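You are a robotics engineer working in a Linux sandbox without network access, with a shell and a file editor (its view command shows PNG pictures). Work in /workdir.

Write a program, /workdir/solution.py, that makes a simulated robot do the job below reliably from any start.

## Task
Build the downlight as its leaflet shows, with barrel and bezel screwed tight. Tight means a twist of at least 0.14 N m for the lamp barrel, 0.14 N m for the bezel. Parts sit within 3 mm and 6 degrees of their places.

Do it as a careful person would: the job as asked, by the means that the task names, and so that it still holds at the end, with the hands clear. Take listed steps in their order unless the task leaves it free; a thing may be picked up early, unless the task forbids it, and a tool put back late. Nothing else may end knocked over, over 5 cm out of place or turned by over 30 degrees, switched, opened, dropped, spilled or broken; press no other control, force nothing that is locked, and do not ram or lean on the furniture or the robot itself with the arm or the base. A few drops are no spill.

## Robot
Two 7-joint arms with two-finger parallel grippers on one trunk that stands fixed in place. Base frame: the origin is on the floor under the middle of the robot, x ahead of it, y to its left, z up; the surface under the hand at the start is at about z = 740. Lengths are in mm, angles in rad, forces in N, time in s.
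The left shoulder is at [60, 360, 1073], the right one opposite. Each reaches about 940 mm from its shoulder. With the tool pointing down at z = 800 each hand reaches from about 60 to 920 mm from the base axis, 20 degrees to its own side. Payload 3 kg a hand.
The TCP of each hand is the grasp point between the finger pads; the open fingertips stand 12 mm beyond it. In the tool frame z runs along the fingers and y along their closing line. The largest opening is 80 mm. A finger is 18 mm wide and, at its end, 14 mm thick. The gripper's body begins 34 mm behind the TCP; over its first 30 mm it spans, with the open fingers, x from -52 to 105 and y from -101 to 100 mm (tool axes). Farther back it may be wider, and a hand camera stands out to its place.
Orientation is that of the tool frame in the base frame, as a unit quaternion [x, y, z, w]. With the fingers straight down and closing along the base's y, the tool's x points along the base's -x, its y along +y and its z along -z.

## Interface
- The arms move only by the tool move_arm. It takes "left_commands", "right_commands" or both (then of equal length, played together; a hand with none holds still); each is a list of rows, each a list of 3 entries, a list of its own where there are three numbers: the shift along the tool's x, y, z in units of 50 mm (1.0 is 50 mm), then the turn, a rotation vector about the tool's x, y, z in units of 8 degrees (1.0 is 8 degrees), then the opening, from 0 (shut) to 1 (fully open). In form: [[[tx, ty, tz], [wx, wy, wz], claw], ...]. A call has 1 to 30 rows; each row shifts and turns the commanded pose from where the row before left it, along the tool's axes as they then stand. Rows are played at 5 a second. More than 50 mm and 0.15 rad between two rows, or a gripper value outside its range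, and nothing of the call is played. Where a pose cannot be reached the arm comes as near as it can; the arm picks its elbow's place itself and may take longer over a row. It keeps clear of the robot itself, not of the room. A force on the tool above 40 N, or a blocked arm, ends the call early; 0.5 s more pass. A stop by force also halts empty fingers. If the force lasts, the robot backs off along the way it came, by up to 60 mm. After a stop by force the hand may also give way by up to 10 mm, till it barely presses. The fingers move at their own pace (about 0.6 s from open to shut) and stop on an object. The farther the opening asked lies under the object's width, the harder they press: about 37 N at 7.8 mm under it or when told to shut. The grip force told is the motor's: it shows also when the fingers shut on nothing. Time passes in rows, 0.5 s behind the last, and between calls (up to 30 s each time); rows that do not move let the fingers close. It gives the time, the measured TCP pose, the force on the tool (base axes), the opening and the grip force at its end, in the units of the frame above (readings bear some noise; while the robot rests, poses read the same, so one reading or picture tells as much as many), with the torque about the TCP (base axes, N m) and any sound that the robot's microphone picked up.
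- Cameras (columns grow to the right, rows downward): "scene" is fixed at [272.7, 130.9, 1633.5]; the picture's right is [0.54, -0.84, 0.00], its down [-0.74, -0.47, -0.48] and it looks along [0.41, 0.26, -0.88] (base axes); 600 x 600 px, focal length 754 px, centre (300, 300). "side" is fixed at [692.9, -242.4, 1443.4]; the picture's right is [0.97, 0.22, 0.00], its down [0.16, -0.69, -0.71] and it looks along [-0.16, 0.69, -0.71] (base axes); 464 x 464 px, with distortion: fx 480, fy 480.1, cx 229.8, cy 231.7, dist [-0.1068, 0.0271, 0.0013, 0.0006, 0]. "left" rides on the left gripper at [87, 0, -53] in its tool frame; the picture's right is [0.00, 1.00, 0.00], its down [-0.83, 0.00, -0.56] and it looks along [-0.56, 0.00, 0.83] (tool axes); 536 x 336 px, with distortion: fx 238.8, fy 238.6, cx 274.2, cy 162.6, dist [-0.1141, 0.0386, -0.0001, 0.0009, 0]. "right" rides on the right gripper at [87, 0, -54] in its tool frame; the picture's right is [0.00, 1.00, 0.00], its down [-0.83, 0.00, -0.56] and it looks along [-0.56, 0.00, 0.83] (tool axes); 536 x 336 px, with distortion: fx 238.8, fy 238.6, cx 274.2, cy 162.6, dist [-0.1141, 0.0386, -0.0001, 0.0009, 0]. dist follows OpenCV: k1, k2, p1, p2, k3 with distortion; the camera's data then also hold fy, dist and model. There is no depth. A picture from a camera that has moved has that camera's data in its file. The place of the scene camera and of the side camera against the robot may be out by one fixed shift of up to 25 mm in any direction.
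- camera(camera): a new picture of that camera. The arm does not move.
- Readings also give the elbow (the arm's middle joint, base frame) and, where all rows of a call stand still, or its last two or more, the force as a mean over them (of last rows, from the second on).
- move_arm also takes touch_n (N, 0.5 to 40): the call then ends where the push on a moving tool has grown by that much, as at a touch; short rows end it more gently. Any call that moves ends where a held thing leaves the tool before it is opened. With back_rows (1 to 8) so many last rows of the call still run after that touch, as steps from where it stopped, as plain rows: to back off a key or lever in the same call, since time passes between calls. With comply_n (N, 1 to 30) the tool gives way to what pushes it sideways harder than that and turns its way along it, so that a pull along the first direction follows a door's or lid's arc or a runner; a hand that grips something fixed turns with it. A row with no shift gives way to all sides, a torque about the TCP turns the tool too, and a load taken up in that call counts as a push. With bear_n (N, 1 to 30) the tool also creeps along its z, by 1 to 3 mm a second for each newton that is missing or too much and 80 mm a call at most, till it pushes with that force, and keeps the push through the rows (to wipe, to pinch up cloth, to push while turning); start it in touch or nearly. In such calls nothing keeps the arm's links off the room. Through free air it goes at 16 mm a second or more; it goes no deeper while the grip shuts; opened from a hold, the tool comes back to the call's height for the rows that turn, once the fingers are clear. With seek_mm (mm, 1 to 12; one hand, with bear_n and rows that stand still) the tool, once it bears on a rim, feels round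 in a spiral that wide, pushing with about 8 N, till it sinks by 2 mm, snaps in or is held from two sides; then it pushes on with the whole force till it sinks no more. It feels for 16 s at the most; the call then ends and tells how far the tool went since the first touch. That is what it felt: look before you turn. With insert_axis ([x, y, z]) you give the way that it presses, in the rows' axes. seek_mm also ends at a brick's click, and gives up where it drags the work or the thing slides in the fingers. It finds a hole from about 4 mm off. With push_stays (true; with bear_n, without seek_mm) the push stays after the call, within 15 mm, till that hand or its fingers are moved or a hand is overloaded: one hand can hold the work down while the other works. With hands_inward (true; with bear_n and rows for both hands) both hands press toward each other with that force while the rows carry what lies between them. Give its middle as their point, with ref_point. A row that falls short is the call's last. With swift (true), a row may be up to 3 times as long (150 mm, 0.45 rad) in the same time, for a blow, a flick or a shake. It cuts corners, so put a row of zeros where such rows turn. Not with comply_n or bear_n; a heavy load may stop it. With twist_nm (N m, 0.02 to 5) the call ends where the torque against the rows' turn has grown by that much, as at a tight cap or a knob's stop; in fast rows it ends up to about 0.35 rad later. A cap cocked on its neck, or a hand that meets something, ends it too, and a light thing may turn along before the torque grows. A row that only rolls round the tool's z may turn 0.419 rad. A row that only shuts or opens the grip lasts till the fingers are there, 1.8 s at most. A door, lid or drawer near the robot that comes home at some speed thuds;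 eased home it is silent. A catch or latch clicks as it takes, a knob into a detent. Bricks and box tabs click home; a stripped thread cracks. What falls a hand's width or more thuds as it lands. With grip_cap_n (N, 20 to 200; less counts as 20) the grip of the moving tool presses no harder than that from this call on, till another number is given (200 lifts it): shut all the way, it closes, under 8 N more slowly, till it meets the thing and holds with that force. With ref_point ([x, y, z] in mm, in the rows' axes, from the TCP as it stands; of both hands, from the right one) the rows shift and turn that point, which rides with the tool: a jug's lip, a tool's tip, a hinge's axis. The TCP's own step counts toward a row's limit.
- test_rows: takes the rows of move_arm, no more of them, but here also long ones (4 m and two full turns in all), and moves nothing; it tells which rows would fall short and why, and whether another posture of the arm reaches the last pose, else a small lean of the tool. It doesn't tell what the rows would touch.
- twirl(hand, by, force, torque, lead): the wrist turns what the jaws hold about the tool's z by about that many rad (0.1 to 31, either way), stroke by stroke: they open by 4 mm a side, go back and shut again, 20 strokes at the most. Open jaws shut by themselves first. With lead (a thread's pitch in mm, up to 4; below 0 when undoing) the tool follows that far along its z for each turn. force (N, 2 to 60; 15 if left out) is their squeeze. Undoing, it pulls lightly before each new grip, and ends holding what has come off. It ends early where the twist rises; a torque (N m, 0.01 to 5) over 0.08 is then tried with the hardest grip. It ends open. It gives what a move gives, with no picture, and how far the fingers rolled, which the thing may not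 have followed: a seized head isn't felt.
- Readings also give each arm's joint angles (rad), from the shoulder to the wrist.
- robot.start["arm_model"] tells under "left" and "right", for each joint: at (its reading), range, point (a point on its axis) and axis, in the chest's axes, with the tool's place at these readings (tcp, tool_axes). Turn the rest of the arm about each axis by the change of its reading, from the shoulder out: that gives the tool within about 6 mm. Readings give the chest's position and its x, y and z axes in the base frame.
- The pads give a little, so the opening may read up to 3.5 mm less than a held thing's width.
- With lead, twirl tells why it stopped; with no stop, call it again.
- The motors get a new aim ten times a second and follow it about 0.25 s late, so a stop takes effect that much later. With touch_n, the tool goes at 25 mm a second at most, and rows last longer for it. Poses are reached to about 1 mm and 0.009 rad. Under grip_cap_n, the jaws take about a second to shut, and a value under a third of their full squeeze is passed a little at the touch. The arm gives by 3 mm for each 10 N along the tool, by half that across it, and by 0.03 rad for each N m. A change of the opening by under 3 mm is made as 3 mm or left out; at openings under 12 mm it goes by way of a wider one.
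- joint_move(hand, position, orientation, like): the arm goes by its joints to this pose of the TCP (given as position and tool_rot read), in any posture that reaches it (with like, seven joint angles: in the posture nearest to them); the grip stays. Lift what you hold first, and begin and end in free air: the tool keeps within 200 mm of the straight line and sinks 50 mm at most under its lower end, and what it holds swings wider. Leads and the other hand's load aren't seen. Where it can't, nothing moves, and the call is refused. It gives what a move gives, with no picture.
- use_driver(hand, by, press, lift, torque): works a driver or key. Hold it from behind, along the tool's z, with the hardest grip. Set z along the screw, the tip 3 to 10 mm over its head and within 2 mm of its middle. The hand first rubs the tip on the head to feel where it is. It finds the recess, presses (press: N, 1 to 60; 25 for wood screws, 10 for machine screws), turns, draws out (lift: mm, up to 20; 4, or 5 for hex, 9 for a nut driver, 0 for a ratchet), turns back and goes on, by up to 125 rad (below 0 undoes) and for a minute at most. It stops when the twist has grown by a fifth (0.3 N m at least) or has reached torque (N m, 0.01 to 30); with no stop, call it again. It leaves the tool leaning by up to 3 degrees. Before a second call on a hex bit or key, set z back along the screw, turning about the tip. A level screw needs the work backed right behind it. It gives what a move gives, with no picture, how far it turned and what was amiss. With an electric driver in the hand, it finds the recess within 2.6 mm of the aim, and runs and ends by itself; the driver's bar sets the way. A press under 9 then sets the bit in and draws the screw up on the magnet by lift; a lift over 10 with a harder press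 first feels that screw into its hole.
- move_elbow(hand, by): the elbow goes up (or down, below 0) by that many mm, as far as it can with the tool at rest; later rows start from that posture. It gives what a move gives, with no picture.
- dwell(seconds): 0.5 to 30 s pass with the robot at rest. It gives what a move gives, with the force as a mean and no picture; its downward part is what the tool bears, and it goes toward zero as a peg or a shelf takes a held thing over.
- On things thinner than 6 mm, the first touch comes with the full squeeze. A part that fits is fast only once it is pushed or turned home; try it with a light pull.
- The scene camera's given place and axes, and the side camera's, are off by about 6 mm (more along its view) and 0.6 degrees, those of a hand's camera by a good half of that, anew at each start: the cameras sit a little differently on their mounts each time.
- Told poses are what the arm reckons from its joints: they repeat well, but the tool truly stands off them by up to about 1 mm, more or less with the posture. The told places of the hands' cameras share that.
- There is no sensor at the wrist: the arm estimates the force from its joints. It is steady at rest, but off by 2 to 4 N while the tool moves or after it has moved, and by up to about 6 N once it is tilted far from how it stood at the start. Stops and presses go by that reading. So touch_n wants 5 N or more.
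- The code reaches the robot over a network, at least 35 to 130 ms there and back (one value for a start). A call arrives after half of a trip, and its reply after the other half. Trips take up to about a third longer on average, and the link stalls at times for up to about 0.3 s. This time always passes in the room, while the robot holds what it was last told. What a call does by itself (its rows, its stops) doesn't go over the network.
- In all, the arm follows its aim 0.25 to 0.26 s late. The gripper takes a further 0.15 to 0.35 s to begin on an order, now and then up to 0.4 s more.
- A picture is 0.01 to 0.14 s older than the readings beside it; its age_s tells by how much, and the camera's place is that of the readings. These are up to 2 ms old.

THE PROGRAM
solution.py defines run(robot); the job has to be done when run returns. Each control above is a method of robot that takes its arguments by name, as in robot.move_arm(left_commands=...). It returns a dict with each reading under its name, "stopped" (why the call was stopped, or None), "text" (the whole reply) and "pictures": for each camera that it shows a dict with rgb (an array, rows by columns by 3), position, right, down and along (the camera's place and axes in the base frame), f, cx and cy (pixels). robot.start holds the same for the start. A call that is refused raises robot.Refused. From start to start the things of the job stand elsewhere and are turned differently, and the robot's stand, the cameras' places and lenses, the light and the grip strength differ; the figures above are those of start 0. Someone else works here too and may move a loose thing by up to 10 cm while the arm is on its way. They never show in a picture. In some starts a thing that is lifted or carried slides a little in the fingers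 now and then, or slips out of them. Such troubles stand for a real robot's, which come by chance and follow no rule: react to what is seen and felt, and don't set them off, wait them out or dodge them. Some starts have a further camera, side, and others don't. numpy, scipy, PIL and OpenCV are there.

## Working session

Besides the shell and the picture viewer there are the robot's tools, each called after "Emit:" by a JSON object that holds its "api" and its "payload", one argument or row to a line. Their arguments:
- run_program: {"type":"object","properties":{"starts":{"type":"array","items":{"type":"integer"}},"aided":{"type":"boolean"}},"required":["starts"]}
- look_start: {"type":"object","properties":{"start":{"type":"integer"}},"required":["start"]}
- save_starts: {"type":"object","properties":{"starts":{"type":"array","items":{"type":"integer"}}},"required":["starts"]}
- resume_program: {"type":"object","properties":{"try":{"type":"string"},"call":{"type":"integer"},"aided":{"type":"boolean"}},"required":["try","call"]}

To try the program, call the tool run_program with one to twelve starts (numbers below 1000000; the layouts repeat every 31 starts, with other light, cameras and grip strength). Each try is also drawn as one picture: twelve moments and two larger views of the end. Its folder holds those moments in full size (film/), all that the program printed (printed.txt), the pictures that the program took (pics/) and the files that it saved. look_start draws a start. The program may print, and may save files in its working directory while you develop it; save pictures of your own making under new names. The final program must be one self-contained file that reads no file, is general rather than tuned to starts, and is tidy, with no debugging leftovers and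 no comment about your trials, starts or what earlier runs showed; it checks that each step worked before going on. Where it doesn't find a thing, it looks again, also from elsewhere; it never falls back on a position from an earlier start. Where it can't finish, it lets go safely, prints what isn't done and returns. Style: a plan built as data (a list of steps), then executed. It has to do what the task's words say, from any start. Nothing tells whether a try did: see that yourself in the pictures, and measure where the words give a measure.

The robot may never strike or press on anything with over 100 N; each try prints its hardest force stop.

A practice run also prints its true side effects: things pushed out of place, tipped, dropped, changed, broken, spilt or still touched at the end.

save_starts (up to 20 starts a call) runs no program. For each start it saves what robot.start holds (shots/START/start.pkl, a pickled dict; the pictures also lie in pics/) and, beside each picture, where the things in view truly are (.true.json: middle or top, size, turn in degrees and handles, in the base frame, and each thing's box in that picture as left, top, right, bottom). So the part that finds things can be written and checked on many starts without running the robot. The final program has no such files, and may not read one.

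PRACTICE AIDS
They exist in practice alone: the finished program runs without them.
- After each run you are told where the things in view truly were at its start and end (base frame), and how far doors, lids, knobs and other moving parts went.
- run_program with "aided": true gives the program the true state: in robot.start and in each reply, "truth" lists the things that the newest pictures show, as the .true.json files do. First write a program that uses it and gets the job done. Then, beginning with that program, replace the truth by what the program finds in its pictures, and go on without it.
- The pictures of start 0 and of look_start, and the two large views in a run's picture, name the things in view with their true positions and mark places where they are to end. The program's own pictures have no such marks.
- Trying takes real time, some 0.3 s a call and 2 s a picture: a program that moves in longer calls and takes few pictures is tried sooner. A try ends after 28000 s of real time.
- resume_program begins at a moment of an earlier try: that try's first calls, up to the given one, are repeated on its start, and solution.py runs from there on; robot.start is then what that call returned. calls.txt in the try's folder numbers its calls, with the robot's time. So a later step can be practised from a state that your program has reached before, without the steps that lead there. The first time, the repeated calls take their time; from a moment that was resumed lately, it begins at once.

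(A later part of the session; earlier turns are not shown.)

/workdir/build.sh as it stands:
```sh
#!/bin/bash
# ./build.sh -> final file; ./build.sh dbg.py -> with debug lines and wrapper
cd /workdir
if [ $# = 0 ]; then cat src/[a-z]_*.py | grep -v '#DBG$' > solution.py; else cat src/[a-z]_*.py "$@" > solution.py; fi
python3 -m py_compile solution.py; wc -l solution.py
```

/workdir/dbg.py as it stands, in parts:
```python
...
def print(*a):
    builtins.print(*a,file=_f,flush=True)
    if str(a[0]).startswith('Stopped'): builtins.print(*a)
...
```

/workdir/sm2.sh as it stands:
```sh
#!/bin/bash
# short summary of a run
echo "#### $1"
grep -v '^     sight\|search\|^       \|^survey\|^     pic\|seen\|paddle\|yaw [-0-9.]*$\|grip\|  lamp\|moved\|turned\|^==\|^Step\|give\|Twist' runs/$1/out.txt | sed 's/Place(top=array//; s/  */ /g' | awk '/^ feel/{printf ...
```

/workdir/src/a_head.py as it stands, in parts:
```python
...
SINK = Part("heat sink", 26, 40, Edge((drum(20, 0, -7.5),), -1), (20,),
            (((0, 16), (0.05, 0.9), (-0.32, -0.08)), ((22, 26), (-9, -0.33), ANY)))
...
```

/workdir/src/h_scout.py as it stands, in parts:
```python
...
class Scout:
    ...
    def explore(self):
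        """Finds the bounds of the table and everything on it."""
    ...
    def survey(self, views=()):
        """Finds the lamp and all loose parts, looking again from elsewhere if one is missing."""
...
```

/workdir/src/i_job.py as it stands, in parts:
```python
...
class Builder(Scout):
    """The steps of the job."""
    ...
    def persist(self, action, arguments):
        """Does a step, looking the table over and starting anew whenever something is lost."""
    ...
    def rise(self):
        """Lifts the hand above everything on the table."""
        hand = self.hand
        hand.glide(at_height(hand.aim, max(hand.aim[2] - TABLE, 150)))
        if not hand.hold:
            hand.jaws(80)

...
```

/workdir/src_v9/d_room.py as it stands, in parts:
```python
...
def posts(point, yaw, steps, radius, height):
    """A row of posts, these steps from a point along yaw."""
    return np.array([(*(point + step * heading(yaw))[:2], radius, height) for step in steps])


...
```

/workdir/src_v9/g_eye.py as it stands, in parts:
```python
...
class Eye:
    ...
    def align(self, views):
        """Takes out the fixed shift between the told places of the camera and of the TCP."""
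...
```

Emit:
{"api": "resume_program", "payload": {
  "try": "073_start2",
  "call": 60,
  "aided": true
}}

```text
start 2: the program ran to its end; ended at 276 s after 140 calls; force stops 0; side effects: none; picture: runs/076_start2/film.png
truly, at the start (base frame, mm): heat sink middle [634.0, 307.0, 763.0], turned -150.0 degrees; led module middle [641.0, 227.0, 744.0], turned 75.0 degrees; spring clip middle [778.0, 339.0, 754.0], turned -57.0 degrees; spring clip middle [737.0, 404.0, 754.0], turned 123.0 degrees; reflector middle [607.0, 58.0, 750.0], turned 119.0 degrees; frosted lens middle [735.0, 175.0, 746.0], turned -84.0 degrees; lamp barrel middle [492.0, 272.0, 757.0], turned 101.0 degrees; bezel middle [708.0, 77.0, 750.0], turned 153.0 degrees; red plug middle [540.0, -22.0, 746.0], turned 90.0 degrees; green plug middle [592.0, -22.0, 746.0], turned 90.0 degrees; blue plug middle [488.0, -22.0, 746.0], turned 90.0 degrees; yellow plug middle [644.0, -22.0, 746.0], turned 90.0 degrees
truly, at the end (base frame, mm): heat sink middle [609.0, 354.0, 763.0], turned -142.0 degrees; led module middle [676.0, 205.0, 744.0], turned 77.0 degrees; spring clip middle [778.0, 339.0, 754.0], turned -57.0 degrees; spring clip middle [737.0, 404.0, 754.0], turned 123.0 degrees; reflector middle [607.0, 58.0, 750.0], turned 119.0 degrees; frosted lens middle [735.0, 175.0, 746.0], turned -84.0 degrees; lamp barrel middle [492.0, 272.0, 757.0], turned 101.0 degrees; bezel middle [708.0, 77.0, 750.0], turned 153.0 degrees; clip holder middle [757.0, 372.0, 748.0], turned -57.0 degrees; downlight leaflet middle [960.0, 279.0, 873.0], turned -89.0 degrees; green plug middle [592.0, -22.0, 746.0], turned 90.0 degrees; red plug middle [540.0, -22.0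, 746.0], turned 90.0 degrees; yellow plug middle [644.0, -22.0, 746.0], turned 90.0 degrees; blue plug middle [488.0, -22.0, 746.0], turned 90.0 degrees
```

```bash
cd /workdir && ./sm2.sh 076_start2 | cut -c1-150 | grep -v 'lies\|upright?\|fits'; grep 'search LED\|^survey' runs/076_start2/out.txt | cut -c1-200; cat > exp_073.py <<'EOF'


def run(robot):
    b = Builder(robot)
    b.hand.park_other = lambda: None
    b.rise()
    b.lifted = SINK
    b.room.chart_things = lambda *a: None
    b.explore()
    b.eye.align(b.views)
    b.survey()
    b.calibrated = True
    b.persist(Builder.make_room, ())
    print("DONE", b.lamp)
    b.survey()
EOF
./build.sh exp_073.py dbg.py
```

```text
#### 076_start2
 stray 0.68 [627. 186. 754.]
room 540.0 868.0 428.0
 stray 0.64 [627. 188. 754.]
examined heat sink ([636.07, 198.36, 780. ]), yaw=298.75865019472946, lie=Lie(height=0, tilt=0, roll=90))
seize heat sink 0 [-61.24 0. -0.5 ] 62 26
lay down [613. 350. 740.] [-60. 0. -0.5]
examined heat sink ([609.37, 354.1 , 780. ]), yaw=0.0, lie=Lie(height=20, tilt=0, roll=0))
site [27.0, 38.0, 28.0, 22.0, 41.0, 28.0] (array([608., 350., 780.]), 90) 20.0
DONE ([609.69, 354.36, 780. ]), yaw=37.77072952630709, lie=Lie(height=20, tilt=0, roll=0))

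   search LED module 0.0 [844.5 -81.  740. ]
survey {'LED module': (array([641. , 227. , 747.5]), 0.0), 'lens': (array([736.61, 172.77, 752.  ]), 0.0), 'bezel': (array([708.35,  74.97, 761.  ]), 0.0), 'barrel': (array([492.81, 270.69, 774.  ]), 
   search LED module 0.1 [678.  207.5 740. ]
survey {'LED module': (array([641. , 227. , 747.5]), 0.0), 'lens': (array([735.94, 173.79, 752.  ]), 0.0), 'bezel': (array([707.6 ,  76.23, 761.  ]), 0.0), 'barrel': (array([492.51, 271.64, 774.  ]), 
   search LED module 0.84 [676.5 204.5 740. ]
survey {'bezel': (array([707.58,  76.02, 761.  ]), 0.0), 'lens': (array([735.93, 173.87, 752.  ]), 0.0), 'barrel': (array([492.47, 271.75, 774.  ]), 0.0), 'LED module': (array([676.29, 204.28, 747.5 ]
1845 solution.py
```

Emit:
{"api": "resume_program", "payload": {
  "try": "073_start8",
  "call": 57,
  "aided": true
}}

```text
start 8: the program ran to its end; ended at 139 s after 50 calls; force stops 0; side effects: dl sink is still touched; picture: runs/077_start8/film.png
truly, at the start (base frame, mm): heat sink middle [607.0, 96.0, 763.0], turned 169.0 degrees; led module middle [486.0, 74.0, 744.0], turned -103.0 degrees; spring clip middle [521.0, 318.0, 754.0], turned -75.0 degrees; spring clip middle [501.0, 392.0, 754.0], turned 105.0 degrees; reflector middle [529.0, 205.0, 750.0], turned -109.0 degrees; frosted lens middle [302.0, 66.0, 746.0], turned -66.0 degrees; lamp barrel middle [298.0, 309.0, 757.0], turned 128.0 degrees; bezel middle [399.0, 140.0, 750.0], turned -167.0 degrees; yellow plug middle [444.0, -22.0, 746.0], turned 90.0 degrees; green plug middle [392.0, -22.0, 746.0], turned 90.0 degrees; red plug middle [340.0, -22.0, 746.0], turned 90.0 degrees; blue plug middle [288.0, -22.0, 746.0], turned 90.0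 degrees; clip holder middle [511.0, 355.0, 748.0], turned -75.0 degrees; wiring chart middle [807.0, -215.0, 933.0], turned -90.0 degrees
truly, at the end (base frame, mm): heat sink middle [423.0, 201.0, 885.0], turned -127.0 degrees; led module middle [486.0, 74.0, 744.0], turned -103.0 degrees; spring clip middle [521.0, 318.0, 754.0], turned -75.0 degrees; spring clip middle [501.0, 392.0, 754.0], turned 105.0 degrees; reflector middle [529.0, 205.0, 750.0], turned -109.0 degrees; frosted lens middle [302.0, 66.0, 746.0], turned -66.0 degrees; lamp barrel middle [298.0, 309.0, 757.0], turned 128.0 degrees; bezel middle [398.0, 136.0, 750.0], turned -168.0 degrees; clip holder middle [511.0, 355.0, 748.0], turned -75.0 degrees; yellow plug middle [444.0, -22.0, 746.0], turned 90.0 degrees; green plug middle [392.0, -22.0, 746.0], turned 90.0 degrees; red plug middle [340.0, -22.0, 746.0], turned 90.0 degrees; blue plug middle [288.0, -22.0, 746.0], turned 90.0 degrees; downlight leaflet middle [770.0, 287.0, 873.0], turned -86.0 degrees; socket lid middle [572.0, -555.0, 794.0], turned to -0.0 degrees (shut 0.0, open 115.0); red sample socket middle [568.0, -555.0, 768.0], turned -90.0 degrees
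truly, parts that move: socket lid turns from 0 (shut) to 115 (open) degrees: -0 at the start, -0 to -0 on the way, -0 at the end; brown mailer left inner wall turns from 90 (shut) to 0 (open) degrees: 0 at the start, 0 to 0 on the way, 0 at the end
Stopped CRASH Traceback (most recent call last):
  File "solution.py", line 1843, in run
    try: _run(_Spy(robot))
         ~~~~^^^^^^^^^^^^^
  File "solution.py", line 1816, in run
    b.persist(Builder.make_room, ())
    ~~~~~~~~~^^^^^^^^^^^^^^^^^^^^^^^
  File "solution.py", line 1260, in persist
    return action(self, *arguments)
  File "solution.py", line 1547, in make_room
    self.set_upright(SINK_FIT)
    ~~~~~~~~~~~~~~~~^^^^^^^^^^
  File "solution.py", line 1381, in set_upright
    self.turn_over(fit)
    ~~~~~~~~~~~~~~^^^^^
  File "solution.py", line 1440, in turn_over
    self.roll_over(grips)
    ~~~~~~~~~~~~~~^^^^^^^
  File "solution.py", line 1448, in roll_over
    spot, posture = self.free_place(hand.pitch, swing=ROLLING)
                    ~~~~~~~~~~~~~~~^^^^^^^^^^^^^^^^^^^^^^^^^^^
  File "solution.py", line 1494, in free_place
    margin = np.minimum(room.margin(spots), room.gap(spots, room.posts) - 60)
                        ~~~~~~~~~~~^^^^^^^
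  File "solution.py", line 427, in margin
    self.gap(points, ["clutter"]) - 85], 0)
    ~~~~~~~~^^^^^^^^^^^^^^^^^^^^^
  File "solution.py", line 419, in gap
    things = np.concatenate([np.zeros((0, 4)), *(self.posts[name] for name in names)])
                            ^^^^^^^^^^^^^^^^^^^^^^^^^^^^^^^^^^^^^^^^^^^^^^^^^^^^^^^^^
  File "solution.py", line 419, in <genexpr>
    things = np.concatenate([np.zeros((0, 4)), *(self.posts[name] for name in names)])
                                                 ~~~~~~~~~~^^^^^^
KeyError: 'clutter'
```

```bash
cd /workdir && cat > exp_073.py <<'EOF'


def run(robot):
    b = Builder(robot)
    b.hand.park_other = lambda: None
    b.rise()
    b.lifted = SINK
    real = b.room.chart_things
    def chart(*a):
        real(*a)
        for n in ("clutter", "litter"):
            b.room.posts[n] = b.room.posts[n][b.room.posts[n][:, 1] < 20]
    b.room.chart_things = chart
    b.explore()
    b.eye.align(b.views)
    b.survey()
    b.calibrated = True
    b.persist(Builder.make_room, ())
    print("DONE", b.lamp)
    b.survey()
EOF
./build.sh exp_073.py dbg.py
```

```text
1850 solution.py
```

Emit:
{"api": "resume_program", "payload": {
  "try": "073_start8",
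  "call": 57,
  "aided": true
}}

```text
start 8: the program ran to its end; ended at 344 s after 211 calls; force stops 0; side effects: none; picture: runs/078_start8/film.png
truly, at the start (base frame, mm): heat sink middle [607.0, 96.0, 763.0], turned 169.0 degrees; led module middle [486.0, 74.0, 744.0], turned -103.0 degrees; spring clip middle [521.0, 318.0, 754.0], turned -75.0 degrees; spring clip middle [501.0, 392.0, 754.0], turned 105.0 degrees; reflector middle [529.0, 205.0, 750.0], turned -109.0 degrees; frosted lens middle [302.0, 66.0, 746.0], turned -66.0 degrees; lamp barrel middle [298.0, 309.0, 757.0], turned 128.0 degrees; bezel middle [399.0, 140.0, 750.0], turned -167.0 degrees; yellow plug middle [444.0, -22.0, 746.0], turned 90.0 degrees; green plug middle [392.0, -22.0, 746.0], turned 90.0 degrees; red plug middle [340.0, -22.0, 746.0], turned 90.0 degrees; blue plug middle [288.0, -22.0, 746.0], turned 90.0 degrees; clip holder middle [511.0, 355.0, 748.0], turned -75.0 degrees; wiring chart middle [807.0, -215.0, 933.0], turned -90.0 degrees
truly, at the end (base frame, mm): heat sink middle [422.0, 251.0, 763.0], turned -59.0 degrees; led module middle [486.0, 74.0, 744.0], turned -103.0 degrees; spring clip middle [521.0, 318.0, 754.0], turned -75.0 degrees; spring clip middle [501.0, 392.0, 754.0], turned 105.0 degrees; reflector middle [529.0, 205.0, 750.0], turned -109.0 degrees; frosted lens middle [302.0, 66.0, 746.0], turned -66.0 degrees; lamp barrel middle [298.0, 309.0, 757.0], turned 128.0 degrees; bezel middle [397.0, 136.0, 750.0], turned -166.0 degrees; clip holder middle [511.0, 355.0, 748.0], turned -75.0 degrees; downlight leaflet middle [770.0, 287.0, 873.0], turned -86.0 degrees; socket lid middle [572.0, -555.0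, 794.0], turned to -0.0 degrees (shut 0.0, open 115.0); green plug middle [392.0, -22.0, 746.0], turned 90.0 degrees; red sample socket middle [568.0, -555.0, 768.0], turned -90.0 degrees; yellow plug middle [444.0, -22.0, 746.0], turned 90.0 degrees; red plug middle [340.0, -22.0, 746.0], turned 90.0 degrees; wiring chart middle [807.0, -215.0, 933.0], turned -90.0 degrees
truly, parts that move: socket lid turns from 0 (shut) to 115 (open) degrees: -0 at the start, -0 to -0 on the way, -0 at the end; brown mailer left inner wall turns from 90 (shut) to 0 (open) degrees: 0 at the start, 0 to 0 on the way, 0 at the end
```

```bash
cd /workdir && ./sm2.sh 078_start8 | cut -c1-150 | grep -v 'lies\|upright?\|fits'; grep ' pic ' runs/078_start8/out.txt | cut -d'(' -f2 | uniq
```

```text
#### 078_start8
 stray 0.82 [420.67 196. 754. ]
room 544.0 673.90625 232.0
 stray 0.78 [417.91 195. 754. ]
examined heat sink ([417.52, 198.69, 780. ]), yaw=-39.26142356278527, lie=Lie(height=0, tilt=0, roll=90))
seize heat sink 2 [50.74 10. -0.5 ] 40 26
 Looking again: the heat sink is not between the fingers.
 stray 0.82 [447.91 222. 754. ]
examined heat sink ([448.62, 217.86, 780. ]), yaw=14.52665396256739, lie=Lie(height=0, tilt=0, roll=180))
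seize heat sink 0 [15. 0. -0.5] 62 34
lay down [418.91 254. 740. ] [-60. 0. -0.5]
examined heat sink ([413.48, 267.4 , 780. ]), yaw=297.81877093666697, lie=Lie(height=0, tilt=0, roll=90))
seize heat sink 0 [-62.18 0. -0.5 ] 62 26
lay down [418.91 254. 740. ] [-60. 0. -0.5]
examined heat sink ([421.91, 251.35, 780. ]), yaw=0.0, lie=Lie(height=20, tilt=0, roll=0))
site [1.0, 3.0, 22.0, 1.0, 7.0, 15.0] (array([423.91, 274. , 780. ]), 90) 20.0
DONE ([421.67, 251.87, 780. ]), yaw=-59.04265863859018, lie=Lie(height=20, tilt=0, roll=0))

'sink', 425, 200, 765, -127, 128)
'sink', 448, 221, 762, -164, 160)
'sink', 411, 269, 772, 114, 91)
'sink', 422, 251, 763, -59, 0)
```

```bash
cd /workdir && cp -r src src_v10 && ./build.sh && awk 'length>120' solution.py; python3 lint.py | grep -v shadows; grep -n 'DBG\|pickle\|open(' solution.py; cp solution.py final_079.py; grep -n 'print(' solution.py
```

```text
1765 solution.py
once: ['numpy', 'run']
1243:                print(f"  Looking again: {trouble}.")
1500:        print(f"  Sliding the lamp off the {part.name}.")
1702:        print(f"  Centring the {fit.part.name}.")
1730:                print(f"  Twist of {torque - idle:.2f} N m under a push of {push} N.")
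1757:        print(f"Step {number + 1}: {words}.")
1761:            print(f"Stopped: {trouble}. Not done: {'; '.join(step[0] for step in PLAN[number:])}.")
1764:        print("The downlight is built.")
```

Emit:
{"api": "run_program", "payload": {
  "starts": [170,171,172,173,174,175,176,177,178,179,180,181]
}}

```text
start 170: the program ran to its end; ended at 893 s after 768 calls; force stops 0; side effects: none; picture: runs/079_start170/film.png
truly, at the start (base frame, mm): heat sink middle [502.0, 373.0, 763.0], turned -75.0 degrees; led module middle [669.0, 225.0, 744.0], turned 150.0 degrees; spring clip middle [636.0, 303.0, 754.0], turned -114.0 degrees; spring clip middle [668.0, 373.0, 754.0], turned 66.0 degrees; reflector middle [493.0, 220.0, 750.0], turned 113.0 degrees; frosted lens middle [562.0, 165.0, 746.0], turned -9.0 degrees; lamp barrel middle [610.0, 456.0, 757.0], turned -129.0 degrees; bezel middle [418.0, 121.0, 750.0], turned -94.0 degrees; green plug middle [492.0, -22.0, 746.0], turned 90.0 degrees; red plug middle [440.0, -22.0, 746.0], turned 90.0 degrees; yellow plug middle [544.0, -22.0, 746.0], turned 90.0 degrees; blue plug middle [388.0, -22.0, 746.0], turned 90.0 degrees; downlight leaflet middle [822.0, 229.0, 873.0], turned -86.0 degrees; clip holder middle [652.0, 338.0, 748.0], turned -114.0 degrees
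truly, at the end (base frame, mm): heat sink middle [502.0, 370.0, 763.0], turned 99.0 degrees; led module middle [502.0, 370.0, 784.0], turned -83.0 degrees; spring clip middle [510.0, 324.0, 762.0], turned -81.0 degrees; spring clip middle [495.0, 416.0, 762.0], turned 99.0 degrees; reflector middle [503.0, 369.0, 800.0], turned 16.0 degrees; frosted lens middle [502.0, 368.0, 813.0], turned -107.0 degrees; lamp barrel middle [502.0, 370.0, 789.0], turned 21.0 degrees; bezel middle [502.0, 370.0, 811.0], turned 164.0 degrees; clip holder middle [652.0, 337.0, 748.0], turned -114.0 degrees; downlight leaflet middle [822.0, 229.0, 873.0], turned -86.0 degrees; brown mailer left inner wall middle [493.0, -577.0, 741.0], turned to 0.0 degrees (shut 90.0, open 0.0); socket lid middle [672.0, -555.0, 794.0], turned to -0.0 degrees (shut 0.0, open 115.0); green plug middle [492.0, -22.0, 746.0], turned 90.0 degrees; yellow plug middle [544.0, -22.0, 746.0], turned 90.0 degrees
truly, parts that move: brown mailer left inner wall turns from 90 (shut) to 0 (open) degrees: 0 at the start, 0 to 0 on the way, 0 at the end; socket lid turns from 0 (shut) to 115 (open) degrees: -0 at the start, -0 to -0 on the way, -0 at the end
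Step 1: look the table over.
Step 2: calibrate the hand's camera.
Step 3: give the heat sink room.
Step 4: put the first clip in.
Step 5: put the second clip in.
Step 6: set the LED module on its pins.
Step 7: set the barrel on.
  Looking again: the barrel is not where it was.
Step 8: screw the barrel tight.
  Twist of 0.27 N m under a push of 25 N.
Step 9: put the reflector in.
Step 10: lay the lens on.
Step 11: set the bezel on.
Step 12: screw the bezel tight.
  Twist of 0.23 N m under a push of 25 N.
The downlight is built.

start 171: the program ran to its end; ended at 886 s after 857 calls; force stops 0; side effects: none; picture: runs/079_start171/film.png
truly, at the start (base frame, mm): heat sink middle [627.0, 278.0, 763.0], turned 145.0 degrees; led module middle [481.0, 316.0, 744.0], turned 0.0 degrees; spring clip middle [667.0, 429.0, 754.0], turned -83.0 degrees; spring clip middle [657.0, 505.0, 754.0], turned 97.0 degrees; reflector middle [500.0, 436.0, 750.0], turned 153.0 degrees; frosted lens middle [573.0, 486.0, 746.0], turned 88.0 degrees; lamp barrel middle [539.0, 279.0, 757.0], turned -176.0 degrees; bezel middle [614.0, 166.0, 750.0], turned -35.0 degrees; yellow plug middle [544.0, 78.0, 746.0], turned 90.0 degrees; green plug middle [492.0, 78.0, 746.0], turned 90.0 degrees; red plug middle [440.0, 78.0, 746.0], turned 90.0 degrees; blue plug middle [388.0, 78.0, 746.0], turned 90.0 degrees; clip holder middle [662.0, 467.0, 748.0], turned -83.0 degrees; wiring chart middle [907.0, -115.0, 933.0], turned -90.0 degrees
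truly, at the end (base frame, mm): heat sink middle [605.0, 349.0, 763.0], turned -47.0 degrees; led module middle [605.0, 349.0, 784.0], turned 132.0 degrees; spring clip middle [636.0, 314.0, 762.0], turned -47.0 degrees; spring clip middle [573.0, 383.0, 762.0], turned 133.0 degrees; reflector middle [604.0, 349.0, 800.0], turned 72.0 degrees; frosted lens middle [604.0, 349.0, 813.0], turned 6.0 degrees; lamp barrel middle [605.0, 349.0, 789.0], turned 16.0 degrees; bezel middle [605.0, 349.0, 811.0], turned -117.0 degrees; clip holder middle [662.0, 466.0, 748.0], turned -82.0 degrees; downlight leaflet middle [832.0, 375.0, 873.0], turned -83.0 degrees; yellow plug middle [544.0, 78.0, 746.0], turned 90.0 degrees; green plug middle [492.0, 78.0, 746.0], turned 90.0 degrees; red plug middle [440.0, 78.0, 746.0], turned 90.0 degrees; brown mailer left inner wall middle [493.0, -477.0, 741.0], turned to 0.0 degrees (shut 90.0, open 0.0); socket lid middle [672.0, -455.0, 794.0], turned to -0.0 degrees (shut 0.0, open 115.0); brown mailer left wall top middle [493.0, -514.0, 741.0], turned to 0.0 degrees (shut 90.0, open 0.0)
truly, parts that move: brown mailer left inner wall turns from 90 (shut) to 0 (open) degrees: 0 at the start, 0 to 0 on the way, 0 at the end; socket lid turns from 0 (shut) to 115 (open) degrees: -0 at the start, -0 to -0 on the way, -0 at the end; brown mailer left front ear turns from 90 (shut) to 0 (open) degrees: -0 at the start, -0 to -0 on the way, -0 at the end; brown mailer left wall top turns from 90 (shut) to 0 (open) degrees: 0 at the start, 0 to 0 on the way, 0 at the end
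Step 1: look the table over.
Step 2: calibrate the hand's camera.
Step 3: give the heat sink room.
Step 4: put the first clip in.
Step 5: put the second clip in.
Step 6: set the LED module on its pins.
Step 7: set the barrel on.
Step 8: screw the barrel tight.
  Twist of 0.20 N m under a push of 25 N.
Step 9: put the reflector in.
Step 10: lay the lens on.
Step 11: set the bezel on.
Step 12: screw the bezel tight.
  Twist of 0.24 N m under a push of 25 N.
The downlight is built.

start 172: the program ran to its end; ended at 845 s after 824 calls; force stops 0; side effects: none; picture: runs/079_start172/film.png
truly, at the start (base frame, mm): heat sink middle [625.0, 175.0, 763.0], turned 17.0 degrees; led module middle [570.0, 386.0, 744.0], turned -71.0 degrees; spring clip middle [758.0, 317.0, 754.0], turned -109.0 degrees; spring clip middle [782.0, 390.0, 754.0], turned 71.0 degrees; reflector middle [577.0, 250.0, 750.0], turned -60.0 degrees; frosted lens middle [680.0, 305.0, 746.0], turned 17.0 degrees; lamp barrel middle [684.0, 380.0, 757.0], turned -8.0 degrees; bezel middle [739.0, 217.0, 750.0], turned -64.0 degrees; blue plug middle [488.0, -22.0, 746.0], turned 90.0 degrees; red plug middle [540.0, -22.0, 746.0], turned 90.0 degrees; green plug middle [592.0, -22.0, 746.0], turned 90.0 degrees; yellow plug middle [644.0, -22.0, 746.0], turned 90.0 degrees
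truly, at the end (base frame, mm): heat sink middle [628.0, 173.0, 763.0], turned 146.0 degrees; led module middle [628.0, 174.0, 784.0], turned 146.0 degrees; spring clip middle [667.0, 147.0, 762.0], turned -34.0 degrees; spring clip middle [590.0, 199.0, 762.0], turned 146.0 degrees; reflector middle [628.0, 173.0, 800.0], turned 162.0 degrees; frosted lens middle [629.0, 172.0, 813.0], turned -122.0 degrees; lamp barrel middle [628.0, 173.0, 789.0], turned 121.0 degrees; bezel middle [628.0, 173.0, 811.0], turned 157.0 degrees; yellow plug middle [644.0, -22.0, 746.0], turned 90.0 degrees; green plug middle [592.0, -22.0, 746.0], turned 90.0 degrees; clip holder middle [770.0, 352.0, 748.0], turned -109.0 degrees; red plug middle [540.0, -22.0, 746.0], turned 90.0 degrees; blue plug middle [488.0, -22.0, 746.0], turned 90.0 degrees; downlight leaflet middle [938.0, 231.0, 873.0], turned -89.0 degrees
Step 1: look the table over.
Step 2: calibrate the hand's camera.
Step 3: give the heat sink room.
Step 4: put the first clip in.
Step 5: put the second clip in.
Step 6: set the LED module on its pins.
Step 7: set the barrel on.
Step 8: screw the barrel tight.
  Twist of 0.19 N m under a push of 25 N.
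Step 9: put the reflector in.
Step 10: lay the lens on.
Step 11: set the bezel on.
Step 12: screw the bezel tight.
  Twist of 0.18 N m under a push of 25 N.
  Twist of 0.20 N m under a push of 27 N.
The downlight is built.

start 173: the program ran to its end; ended at 794 s after 803 calls; force stops 0; side effects: none; picture: runs/079_start173/film.png
truly, at the start (base frame, mm): heat sink middle [598.0, 358.0, 763.0], turned -65.0 degrees; led module middle [753.0, 199.0, 744.0], turned 77.0 degrees; spring clip middle [736.0, 339.0, 754.0], turned -108.0 degrees; spring clip middle [760.0, 412.0, 754.0], turned 72.0 degrees; reflector middle [602.0, 270.0, 750.0], turned -88.0 degrees; frosted lens middle [496.0, 328.0, 746.0], turned 35.0 degrees; lamp barrel middle [613.0, 151.0, 757.0], turned 66.0 degrees; bezel middle [639.0, 461.0, 750.0], turned -162.0 degrees; blue plug middle [488.0, -22.0, 746.0], turned 90.0 degrees; red plug middle [540.0, -22.0, 746.0], turned 90.0 degrees; green plug middle [592.0, -22.0, 746.0], turned 90.0 degrees; yellow plug middle [644.0, -22.0, 746.0], turned 90.0 degrees
truly, at the end (base frame, mm): heat sink middle [596.0, 357.0, 763.0], turned 143.0 degrees; led module middle [596.0, 357.0, 784.0], turned -40.0 degrees; spring clip middle [633.0, 328.0, 762.0], turned -37.0 degrees; spring clip middle [559.0, 385.0, 762.0], turned 143.0 degrees; reflector middle [597.0, 357.0, 800.0], turned 177.0 degrees; frosted lens middle [596.0, 356.0, 813.0], turned -60.0 degrees; lamp barrel middle [596.0, 357.0, 789.0], turned -121.0 degrees; bezel middle [596.0, 357.0, 811.0], turned 104.0 degrees; clip holder middle [748.0, 375.0, 748.0], turned -109.0 degrees; downlight leaflet middle [921.0, 288.0, 873.0],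 turned -90.0 degrees; green plug middle [592.0, -22.0, 746.0], turned 90.0 degrees; yellow plug middle [644.0, -22.0, 746.0], turned 90.0 degrees; red plug middle [540.0, -22.0, 746.0], turned 90.0 degrees
Step 1: look the table over.
Step 2: calibrate the hand's camera.
Step 3: give the heat sink room.
Step 4: put the first clip in.
Step 5: put the second clip in.
Step 6: set the LED module on its pins.
Step 7: set the barrel on.
Step 8: screw the barrel tight.
  Twist of 0.22 N m under a push of 25 N.
Step 9: put the reflector in.
Step 10: lay the lens on.
Step 11: set the bezel on.
Step 12: screw the bezel tight.
  Twist of 0.22 N m under a push of 25 N.
The downlight is built.

start 174: the program ran to its end; ended at 921 s after 804 calls; force stops 0; side effects: none; picture: runs/079_start174/film.png
truly, at the start (base frame, mm): heat sink middle [498.0, 192.0, 763.0], turned 166.0 degrees; led module middle [539.0, 391.0, 744.0], turned 20.0 degrees; spring clip middle [712.0, 224.0, 754.0], turned -90.0 degrees; spring clip middle [711.0, 300.0, 754.0], turned 90.0 degrees; reflector middle [585.0, 161.0, 750.0], turned 65.0 degrees; frosted lens middle [710.0, 111.0, 746.0], turned -41.0 degrees; lamp barrel middle [420.0, 326.0, 757.0], turned -174.0 degrees; bezel middle [367.0, 141.0, 750.0], turned -79.0 degrees; blue plug middle [388.0, -22.0, 746.0], turned 90.0 degrees; red plug middle [440.0, -22.0, 746.0], turned 90.0 degrees; green plug middle [492.0, -22.0, 746.0], turned 90.0 degrees; yellow plug middle [544.0, -22.0, 746.0], turned 90.0 degrees
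truly, at the end (base frame, mm): heat sink middle [547.0, 257.0, 763.0], turned -89.0 degrees; led module middle [546.0, 258.0, 784.0], turned 91.0 degrees; spring clip middle [547.0, 211.0, 762.0], turned -89.0 degrees; spring clip middle [545.0, 304.0, 762.0], turned 91.0 degrees; reflector middle [547.0, 258.0, 800.0], turned -26.0 degrees; frosted lens middle [546.0, 258.0, 813.0], turned -132.0 degrees; lamp barrel middle [547.0, 257.0, 789.0], turned 8.0 degrees; bezel middle [547.0, 257.0, 811.0], turned -171.0 degrees; clip holder middle [711.0, 261.0, 748.0], turned -90.0 degrees; downlight leaflet middle [865.0, 245.0, 873.0], turned -87.0 degrees; yellow plug middle [544.0, -22.0, 746.0], turned 90.0 degrees; green plug middle [492.0, -22.0, 746.0], turned 90.0 degrees; red plug middle [440.0, -22.0, 746.0], turned 90.0 degrees; blue plug middle [388.0, -22.0, 746.0], turned 90.0 degrees; brown mailer left inner wall middle [493.0, -577.0, 741.0], turned to 0.0 degrees (shut 90.0, open 0.0); socket lid middle [672.0, -555.0, 794.0], turned to -0.0 degrees (shut 0.0, open 115.0)
truly, parts that move: brown mailer left inner wall turns from 90 (shut) to 0 (open) degrees: 0 at the start, 0 to 0 on the way, 0 at the end; socket lid turns from 0 (shut) to 115 (open) degrees: -0 at the start, -0 to -0 on the way, -0 at the end
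Step 1: look the table over.
Step 2: calibrate the hand's camera.
  Looking again: the heat sink is not where it was.
Step 3: give the heat sink room.
Step 4: put the first clip in.
Step 5: put the second clip in.
Step 6: set the LED module on its pins.
Step 7: set the barrel on.
Step 8: screw the barrel tight.
  Twist of 0.23 N m under a push of 25 N.
Step 9: put the reflector in.
Step 10: lay the lens on.
Step 11: set the bezel on.
Step 12: screw the bezel tight.
  Twist of 0.24 N m under a push of 25 N.
The downlight is built.

start 175: the program ran to its end; ended at 739 s after 686 calls; force stops 0; side effects: none; picture: runs/079_start175/film.png
truly, at the start (base frame, mm): heat sink middle [661.0, 257.0, 763.0], turned -145.0 degrees; led module middle [710.0, 423.0, 744.0], turned -78.0 degrees; spring clip middle [608.0, 353.0, 754.0], turned -90.0 degrees; spring clip middle [609.0, 429.0, 754.0], turned 90.0 degrees; reflector middle [516.0, 517.0, 750.0], turned 71.0 degrees; frosted lens middle [472.0, 447.0, 746.0], turned -130.0 degrees; lamp barrel middle [440.0, 222.0, 757.0], turned 68.0 degrees; bezel middle [663.0, 139.0, 750.0], turned -140.0 degrees; green plug middle [542.0, 28.0, 746.0], turned 90.0 degrees; red plug middle [490.0, 28.0, 746.0], turned 90.0 degrees; yellow plug middle [594.0, 28.0, 746.0], turned 90.0 degrees; blue plug middle [438.0, 28.0, 746.0], turned 90.0 degrees
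truly, at the end (base frame, mm): heat sink middle [659.0, 223.0, 763.0], turned -27.0 degrees; led module middle [658.0, 223.0, 784.0], turned -28.0 degrees; spring clip middle [618.0, 244.0, 762.0], turned 153.0 degrees; spring clip middle [701.0, 202.0, 762.0], turned -27.0 degrees; reflector middle [659.0, 223.0, 800.0], turned -78.0 degrees; frosted lens middle [659.0, 224.0, 813.0], turned 80.0 degrees; lamp barrel middle [659.0, 223.0, 789.0], turned -167.0 degrees; bezel middle [659.0, 223.0, 811.0], turned 72.0 degrees; clip holder middle [608.0, 391.0, 748.0], turned -90.0 degrees; downlight leaflet middle [881.0, 362.0, 873.0], turned -88.0 degrees; yellow plug middle [594.0, 28.0, 746.0], turned 90.0 degrees; green plug middle [542.0, 28.0, 746.0], turned 90.0 degrees; red plug middle [490.0, 28.0, 746.0], turned 90.0 degrees; blue plug middle [438.0, 28.0, 746.0], turned 90.0 degrees; brown mailer left inner wall middle [543.0, -527.0, 741.0], turned to 0.0 degrees (shut 90.0, open 0.0); brown mailer left wall top middle [543.0, -564.0, 741.0], turned to 0.0 degrees (shut 90.0, open 0.0)
truly, parts that move: socket lid turns from 0 (shut) to 115 (open) degrees: -0 at the start, -0 to -0 on the way, -0 at the end; brown mailer left inner wall turns from 90 (shut) to 0 (open) degrees: 0 at the start, 0 to 0 on the way, 0 at the end; brown mailer left wall top turns from 90 (shut) to 0 (open) degrees: 0 at the start, 0 to 0 on the way, 0 at the end
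Step 1: look the table over.
Step 2: calibrate the hand's camera.
Step 3: give the heat sink room.
Step 4: put the first clip in.
Step 5: put the second clip in.
Step 6: set the LED module on its pins.
Step 7: set the barrel on.
Step 8: screw the barrel tight.
  Twist of 0.24 N m under a push of 25 N.
Step 9: put the reflector in.
Step 10: lay the lens on.
Step 11: set the bezel on.
Step 12: screw the bezel tight.
  Twist of 0.23 N m under a push of 25 N.
The downlight is built.

start 176: the program ran to its end; ended at 769 s after 697 calls; force stops 0; side effects: none; picture: runs/079_start176/film.png
truly, at the start (base frame, mm): heat sink middle [486.0, 315.0, 763.0], turned 39.0 degrees; led module middle [475.0, 463.0, 744.0], turned 163.0 degrees; spring clip middle [693.0, 216.0, 754.0], turned -83.0 degrees; spring clip middle [683.0, 292.0, 754.0], turned 97.0 degrees; reflector middle [568.0, 277.0, 750.0], turned 172.0 degrees; frosted lens middle [583.0, 105.0, 746.0], turned -56.0 degrees; lamp barrel middle [596.0, 386.0, 757.0], turned 48.0 degrees; bezel middle [677.0, 81.0, 750.0], turned 105.0 degrees; red plug middle [490.0, -22.0, 746.0], turned 90.0 degrees; blue plug middle [438.0, -22.0, 746.0], turned 90.0 degrees; green plug middle [542.0, -22.0, 746.0], turned 90.0 degrees; yellow plug middle [594.0, -22.0, 746.0], turned 90.0 degrees; clip holder middle [688.0, 254.0, 748.0], turned -83.0 degrees
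truly, at the end (base frame, mm): heat sink middle [490.0, 318.0, 763.0], turned -158.0 degrees; led module middle [490.0, 318.0, 784.0], turned -160.0 degrees; spring clip middle [533.0, 335.0, 762.0], turned 22.0 degrees; spring clip middle [446.0, 301.0, 762.0], turned -158.0 degrees; reflector middle [490.0, 318.0, 800.0], turned 70.0 degrees; frosted lens middle [489.0, 318.0, 813.0], turned -159.0 degrees; lamp barrel middle [490.0, 318.0, 789.0], turned -148.0 degrees; bezel middle [490.0, 318.0, 811.0], turned 4.0 degrees; clip holder middle [688.0, 255.0, 748.0], turned -83.0 degrees; downlight leaflet middle [872.0, 268.0, 873.0], turned -81.0 degrees; red plug middle [490.0, -22.0, 746.0], turned 90.0 degrees; green plug middle [542.0, -22.0, 746.0], turned 90.0 degrees; blue plug middle [438.0, -22.0, 746.0], turned 90.0 degrees; yellow plug middle [594.0, -22.0, 746.0], turned 90.0 degrees; brown mailer left inner wall middle [543.0, -577.0, 741.0], turned to 0.0 degrees (shut 90.0, open 0.0)
truly, parts that move: brown mailer left inner wall turns from 90 (shut) to 0 (open) degrees: 0 at the start, 0 to 0 on the way, 0 at the end
Step 1: look the table over.
Step 2: calibrate the hand's camera.
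Step 3: give the heat sink room.
Step 4: put the first clip in.
Step 5: put the second clip in.
Step 6: set the LED module on its pins.
Step 7: set the barrel on.
Step 8: screw the barrel tight.
  Twist of 0.23 N m under a push of 25 N.
Step 9: put the reflector in.
Step 10: lay the lens on.
Step 11: set the bezel on.
Step 12: screw the bezel tight.
  Twist of 0.20 N m under a push of 25 N.
The downlight is built.

start 177: the program ran to its end; ended at 828 s after 748 calls; force stops 0; side effects: none; picture: runs/079_start177/film.png
truly, at the start (base frame, mm): heat sink middle [570.0, 485.0, 763.0], turned 1.0 degrees; led module middle [553.0, 200.0, 744.0], turned 33.0 degrees; spring clip middle [750.0, 297.0, 754.0], turned -56.0 degrees; spring clip middle [708.0, 361.0, 754.0], turned 124.0 degrees; reflector middle [577.0, 118.0, 750.0], turned 61.0 degrees; frosted lens middle [742.0, 122.0, 746.0], turned -173.0 degrees; lamp barrel middle [504.0, 300.0, 757.0], turned -110.0 degrees; bezel middle [689.0, 208.0, 750.0], turned -179.0 degrees; blue plug middle [488.0, -22.0, 746.0], turned 90.0 degrees; red plug middle [540.0, -22.0, 746.0], turned 90.0 degrees; green plug middle [592.0, -22.0, 746.0], turned 90.0 degrees; yellow plug middle [644.0, -22.0, 746.0], turned 90.0 degrees
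truly, at the end (base frame, mm): heat sink middle [587.0, 361.0, 763.0], turned 84.0 degrees; led module middle [587.0, 361.0, 784.0], turned -97.0 degrees; spring clip middle [582.0, 314.0, 762.0], turned -96.0 degrees; spring clip middle [592.0, 407.0, 762.0], turned 84.0 degrees; reflector middle [587.0, 360.0, 800.0], turned 1.0 degrees; frosted lens middle [586.0, 360.0, 813.0], turned 91.0 degrees; lamp barrel middle [587.0, 361.0, 789.0], turned 63.0 degrees; bezel middle [587.0, 361.0, 811.0], turned 89.0 degrees; clip holder middle [729.0, 329.0, 748.0], turned -56.0 degrees; downlight leaflet middle [970.0, 294.0, 873.0], turned -78.0 degrees; green plug middle [592.0, -22.0, 746.0], turned 90.0 degrees; yellow plug middle [644.0, -22.0, 746.0], turned 90.0 degrees; red plug middle [540.0, -22.0, 746.0], turned 90.0 degrees
Step 1: look the table over.
Step 2: calibrate the hand's camera.
Step 3: give the heat sink room.
Step 4: put the first clip in.
Step 5: put the second clip in.
Step 6: set the LED module on its pins.
Step 7: set the barrel on.
Step 8: screw the barrel tight.
  Twist of 0.27 N m under a push of 25 N.
Step 9: put the reflector in.
  Looking again: the reflector slips out of the fingers.
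Step 10: lay the lens on.
Step 11: set the bezel on.
Step 12: screw the bezel tight.
  Twist of 0.22 N m under a push of 25 N.
The downlight is built.

start 178: the program ran to its end; ended at 807 s after 750 calls; force stops 0; side effects: none; picture: runs/079_start178/film.png
truly, at the start (base frame, mm): heat sink middle [668.0, 263.0, 763.0], turned -34.0 degrees; led module middle [656.0, 537.0, 744.0], turned -143.0 degrees; spring clip middle [700.0, 363.0, 754.0], turned -125.0 degrees; spring clip middle [743.0, 426.0, 754.0], turned 55.0 degrees; reflector middle [459.0, 302.0, 750.0], turned 149.0 degrees; frosted lens middle [796.0, 276.0, 746.0], turned -109.0 degrees; lamp barrel middle [550.0, 331.0, 757.0], turned 41.0 degrees; bezel middle [713.0, 151.0, 750.0], turned 64.0 degrees; blue plug middle [488.0, 28.0, 746.0], turned 90.0 degrees; red plug middle [540.0, 28.0, 746.0], turned 90.0 degrees; green plug middle [592.0, 28.0, 746.0], turned 90.0 degrees; yellow plug middle [644.0, 28.0, 746.0], turned 90.0 degrees; clip holder middle [721.0, 394.0, 748.0], turned -125.0 degrees
truly, at the end (base frame, mm): heat sink middle [667.0, 274.0, 763.0], turned 152.0 degrees; led module middle [668.0, 274.0, 784.0], turned -28.0 degrees; spring clip middle [626.0, 295.0, 762.0], turned 152.0 degrees; spring clip middle [708.0, 252.0, 762.0], turned -28.0 degrees; reflector middle [668.0, 273.0, 800.0], turned 62.0 degrees; frosted lens middle [667.0, 273.0, 813.0], turned 164.0 degrees; lamp barrel middle [667.0, 274.0, 789.0], turned -132.0 degrees; bezel middle [667.0, 274.0, 811.0], turned -18.0 degrees; clip holder middle [721.0, 395.0, 748.0], turned -125.0 degrees; downlight leaflet middle [970.0, 360.0, 873.0], turned -91.0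 degrees; yellow plug middle [644.0, 28.0, 746.0], turned 90.0 degrees; green plug middle [592.0, 28.0, 746.0], turned 90.0 degrees; red plug middle [540.0, 28.0, 746.0], turned 90.0 degrees; blue plug middle [488.0, 28.0, 746.0], turned 90.0 degrees; brown mailer left inner wall middle [593.0, -527.0, 741.0], turned to 0.0 degrees (shut 90.0, open 0.0)
truly, parts that move: brown mailer left inner wall turns from 90 (shut) to 0 (open) degrees: 0 at the start, 0 to 0 on the way, 0 at the end
Step 1: look the table over.
Step 2: calibrate the hand's camera.
Step 3: give the heat sink room.
Step 4: put the first clip in.
Step 5: put the second clip in.
Step 6: set the LED module on its pins.
Step 7: set the barrel on.
Step 8: screw the barrel tight.
  Twist of 0.20 N m under a push of 25 N.
Step 9: put the reflector in.
Step 10: lay the lens on.
Step 11: set the bezel on.
  Looking again: the bezel slips out of the fingers.
Step 12: screw the bezel tight.
  Twist of 0.27 N m under a push of 25 N.
The downlight is built.

start 179: the program ran to its end; ended at 859 s after 755 calls; force stops 2, the hardest at 40 N; side effects: none; picture: runs/079_start179/film.png
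truly, at the start (base frame, mm): heat sink middle [567.0, 479.0, 763.0], turned 126.0 degrees; led module middle [477.0, 433.0, 744.0], turned 34.0 degrees; spring clip middle [672.0, 373.0, 754.0], turned -97.0 degrees; spring clip middle [681.0, 449.0, 754.0], turned 83.0 degrees; reflector middle [562.0, 354.0, 750.0], turned -144.0 degrees; frosted lens middle [513.0, 228.0, 746.0], turned 157.0 degrees; lamp barrel middle [629.0, 186.0, 757.0], turned 101.0 degrees; bezel middle [683.0, 282.0, 750.0], turned -151.0 degrees; red plug middle [490.0, 28.0, 746.0], turned 90.0 degrees; blue plug middle [438.0, 28.0, 746.0], turned 90.0 degrees; green plug middle [542.0, 28.0, 746.0], turned 90.0 degrees; yellow plug middle [594.0, 28.0, 746.0], turned 90.0 degrees
truly, at the end (base frame, mm): heat sink middle [472.0, 303.0, 763.0], turned -139.0 degrees; led module middle [472.0, 302.0, 784.0], turned -141.0 degrees; spring clip middle [437.0, 272.0, 762.0], turned -139.0 degrees; spring clip middle [507.0, 334.0, 762.0], turned 41.0 degrees; reflector middle [472.0, 302.0, 800.0], turned 125.0 degrees; frosted lens middle [472.0, 303.0, 813.0], turned 49.0 degrees; lamp barrel middle [472.0, 303.0, 789.0], turned -96.0 degrees; bezel middle [472.0, 303.0, 811.0], turned 115.0 degrees; clip holder middle [676.0, 411.0, 748.0], turned -97.0 degrees; red plug middle [490.0, 28.0, 746.0], turned 90.0 degrees; blue plug middle [438.0, 28.0, 746.0], turned 90.0 degrees; green plug middle [542.0, 28.0, 746.0], turned 90.0 degrees; yellow plug middle [594.0, 28.0, 746.0], turned 90.0 degrees; downlight leaflet middle [875.0, 282.0, 873.0], turned -96.0 degrees; brown mailer left inner wall middle [543.0, -527.0, 741.0], turned to 0.0 degrees (shut 90.0, open 0.0);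 brown mailer left wall top middle [543.0, -564.0, 741.0], turned to 0.0 degrees (shut 90.0, open 0.0)
truly, parts that move: brown mailer left inner wall turns from 90 (shut) to 0 (open) degrees: 0 at the start, 0 to 0 on the way, 0 at the end; brown mailer left wall top turns from 90 (shut) to 0 (open) degrees: 0 at the start, 0 to 0 on the way, 0 at the end; socket lid turns from 0 (shut) to 115 (open) degrees: -0 at the start, -0 to -0 on the way, -0 at the end
Step 1: look the table over.
Step 2: calibrate the hand's camera.
Step 3: give the heat sink room.
Step 4: put the first clip in.
Step 5: put the second clip in.
Step 6: set the LED module on its pins.
Step 7: set the barrel on.
Step 8: screw the barrel tight.
  Twist of 0.27 N m under a push of 29 N.
Step 9: put the reflector in.
  Looking again: the reflector is not where it was.
Step 10: lay the lens on.
Step 11: set the bezel on.
Step 12: screw the bezel tight.
  Twist of 0.26 N m under a push of 25 N.
The downlight is built.

start 180: the program ran to its end; ended at 706 s after 605 calls; force stops 0; side effects: none; picture: runs/079_start180/film.png
truly, at the start (base frame, mm): heat sink middle [636.0, 271.0, 763.0], turned 32.0 degrees; led module middle [586.0, 579.0, 744.0], turned 21.0 degrees; spring clip middle [667.0, 373.0, 754.0], turned -130.0 degrees; spring clip middle [716.0, 432.0, 754.0], turned 50.0 degrees; reflector middle [544.0, 297.0, 750.0], turned 72.0 degrees; frosted lens middle [661.0, 158.0, 746.0], turned -48.0 degrees; lamp barrel middle [563.0, 373.0, 757.0], turned -123.0 degrees; bezel middle [471.0, 201.0, 750.0], turned -22.0 degrees; blue plug middle [438.0, 78.0, 746.0], turned 90.0 degrees; red plug middle [490.0, 78.0, 746.0], turned 90.0 degrees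; green plug middle [542.0, 78.0, 746.0], turned 90.0 degrees; yellow plug middle [594.0, 78.0, 746.0], turned 90.0 degrees
truly, at the end (base frame, mm): heat sink middle [637.0, 279.0, 763.0], turned -63.0 degrees; led module middle [636.0, 278.0, 784.0], turned -63.0 degrees; spring clip middle [658.0, 237.0, 762.0], turned -63.0 degrees; spring clip middle [616.0, 320.0, 762.0], turned 117.0 degrees; reflector middle [640.0, 293.0, 816.0], turned 82.0 degrees; frosted lens middle [661.0, 158.0, 746.0], turned -48.0 degrees; lamp barrel middle [637.0, 279.0, 789.0], turned 142.0 degrees; bezel middle [471.0, 201.0, 750.0], turned -22.0 degrees; yellow plug middle [594.0, 78.0, 746.0], turned 90.0 degrees; green plug middle [542.0, 78.0, 746.0], turned 90.0 degrees; red plug middle [490.0, 78.0, 746.0], turned 90.0 degrees; clip holder middle [692.0, 402.0, 748.0], turned -130.0 degrees; blue plug middle [438.0, 78.0, 746.0], turned 90.0 degrees; downlight leaflet middle [916.0, 361.0, 873.0], turned -99.0 degrees; brown mailer left inner wall middle [543.0, -477.0, 741.0], turned to 0.0 degrees (shut 90.0, open 0.0); brown mailer left wall top middle [543.0, -514.0, 741.0], turned to 0.0 degrees (shut 90.0, open 0.0)
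truly, parts that move: brown mailer left inner wall turns from 90 (shut) to 0 (open) degrees: 0 at the start, 0 to 0 on the way, 0 at the end; brown mailer left wall top turns from 90 (shut) to 0 (open) degrees: 0 at the start, 0 to 0 on the way, 0 at the end; socket lid turns from 0 (shut) to 115 (open) degrees: -0 at the start, -0 to -0 on the way, -0 at the end; brown mailer left outer wall turns from 90 (shut) to 0 (open) degrees: -0 at the start, -0 to -0 on the way, -0 at the end
Step 1: look the table over.
Step 2: calibrate the hand's camera.
Step 3: give the heat sink room.
Step 4: put the first clip in.
Step 5: put the second clip in.
Step 6: set the LED module on its pins.
  Looking again: the LED module slips out of the fingers.
Step 7: set the barrel on.
Step 8: screw the barrel tight.
  Twist of 0.19 N m under a push of 25 N.
Step 9: put the reflector in.
  Looking again: the reflector slips out of the fingers.
  Looking again: the reflector is not to be seen.
  Looking again: the reflector is not to be seen.
  Looking again: the reflector is not to be seen.
  Looking again: the reflector is not to be seen.
  Looking again: the reflector is not to be seen.
  Looking again: the reflector is not to be seen.
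  Looking again: the reflector is not to be seen.
Stopped: the reflector is not to be seen. Not done: put the reflector in; lay the lens on; set the bezel on; screw the bezel tight.

start 181: the program ran to its end; ended at 702 s after 661 calls; force stops 0; side effects: none; picture: runs/079_start181/film.png
truly, at the start (base frame, mm): heat sink middle [519.0, 395.0, 763.0], turned -19.0 degrees; led module middle [416.0, 364.0, 744.0], turned -86.0 degrees; spring clip middle [657.0, 280.0, 754.0], turned -99.0 degrees; spring clip middle [668.0, 356.0, 754.0], turned 81.0 degrees; reflector middle [411.0, 42.0, 750.0], turned 80.0 degrees; frosted lens middle [665.0, 92.0, 746.0], turned -126.0 degrees; lamp barrel middle [535.0, 98.0, 757.0], turned -117.0 degrees; bezel middle [514.0, 263.0, 750.0], turned 51.0 degrees; green plug middle [492.0, -22.0, 746.0], turned 90.0 degrees; red plug middle [440.0, -22.0, 746.0], turned 90.0 degrees; yellow plug middle [544.0, -22.0, 746.0], turned 90.0 degrees; blue plug middle [388.0, -22.0, 746.0], turned 90.0 degrees; clip holder middle [663.0, 318.0, 748.0], turned -99.0 degrees
truly, at the end (base frame, mm): heat sink middle [520.0, 382.0, 763.0], turned 155.0 degrees; led module middle [520.0, 383.0, 784.0], turned 154.0 degrees; spring clip middle [562.0, 363.0, 762.0], turned -25.0 degrees; spring clip middle [478.0, 402.0, 762.0], turned 155.0 degrees; reflector middle [521.0, 382.0, 800.0], turned -17.0 degrees; frosted lens middle [521.0, 382.0, 813.0], turned 137.0 degrees; lamp barrel middle [520.0, 382.0, 789.0], turned 58.0 degrees; bezel middle [520.0, 382.0, 811.0], turned -45.0 degrees; clip holder middle [663.0, 318.0, 748.0], turned -99.0 degrees; downlight leaflet middle [844.0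, 296.0, 873.0], turned -97.0 degrees; brown mailer left inner wall middle [493.0, -577.0, 741.0], turned to 0.0 degrees (shut 90.0, open 0.0); socket lid middle [672.0, -555.0, 794.0], turned to -0.0 degrees (shut 0.0, open 115.0)
truly, parts that move: brown mailer left inner wall turns from 90 (shut) to 0 (open) degrees: 0 at the start, 0 to 0 on the way, 0 at the end; socket lid turns from 0 (shut) to 115 (open) degrees: -0 at the start, -0 to -0 on the way, -0 at the end
Step 1: look the table over.
Step 2: calibrate the hand's camera.
Step 3: give the heat sink room.
Step 4: put the first clip in.
Step 5: put the second clip in.
Step 6: set the LED module on its pins.
Step 7: set the barrel on.
Step 8: screw the barrel tight.
  Twist of 0.23 N m under a push of 25 N.
Step 9: put the reflector in.
Step 10: lay the lens on.
Step 11: set the bezel on.
Step 12: screw the bezel tight.
  Twist of 0.27 N m under a push of 25 N.
The downlight is built.
```

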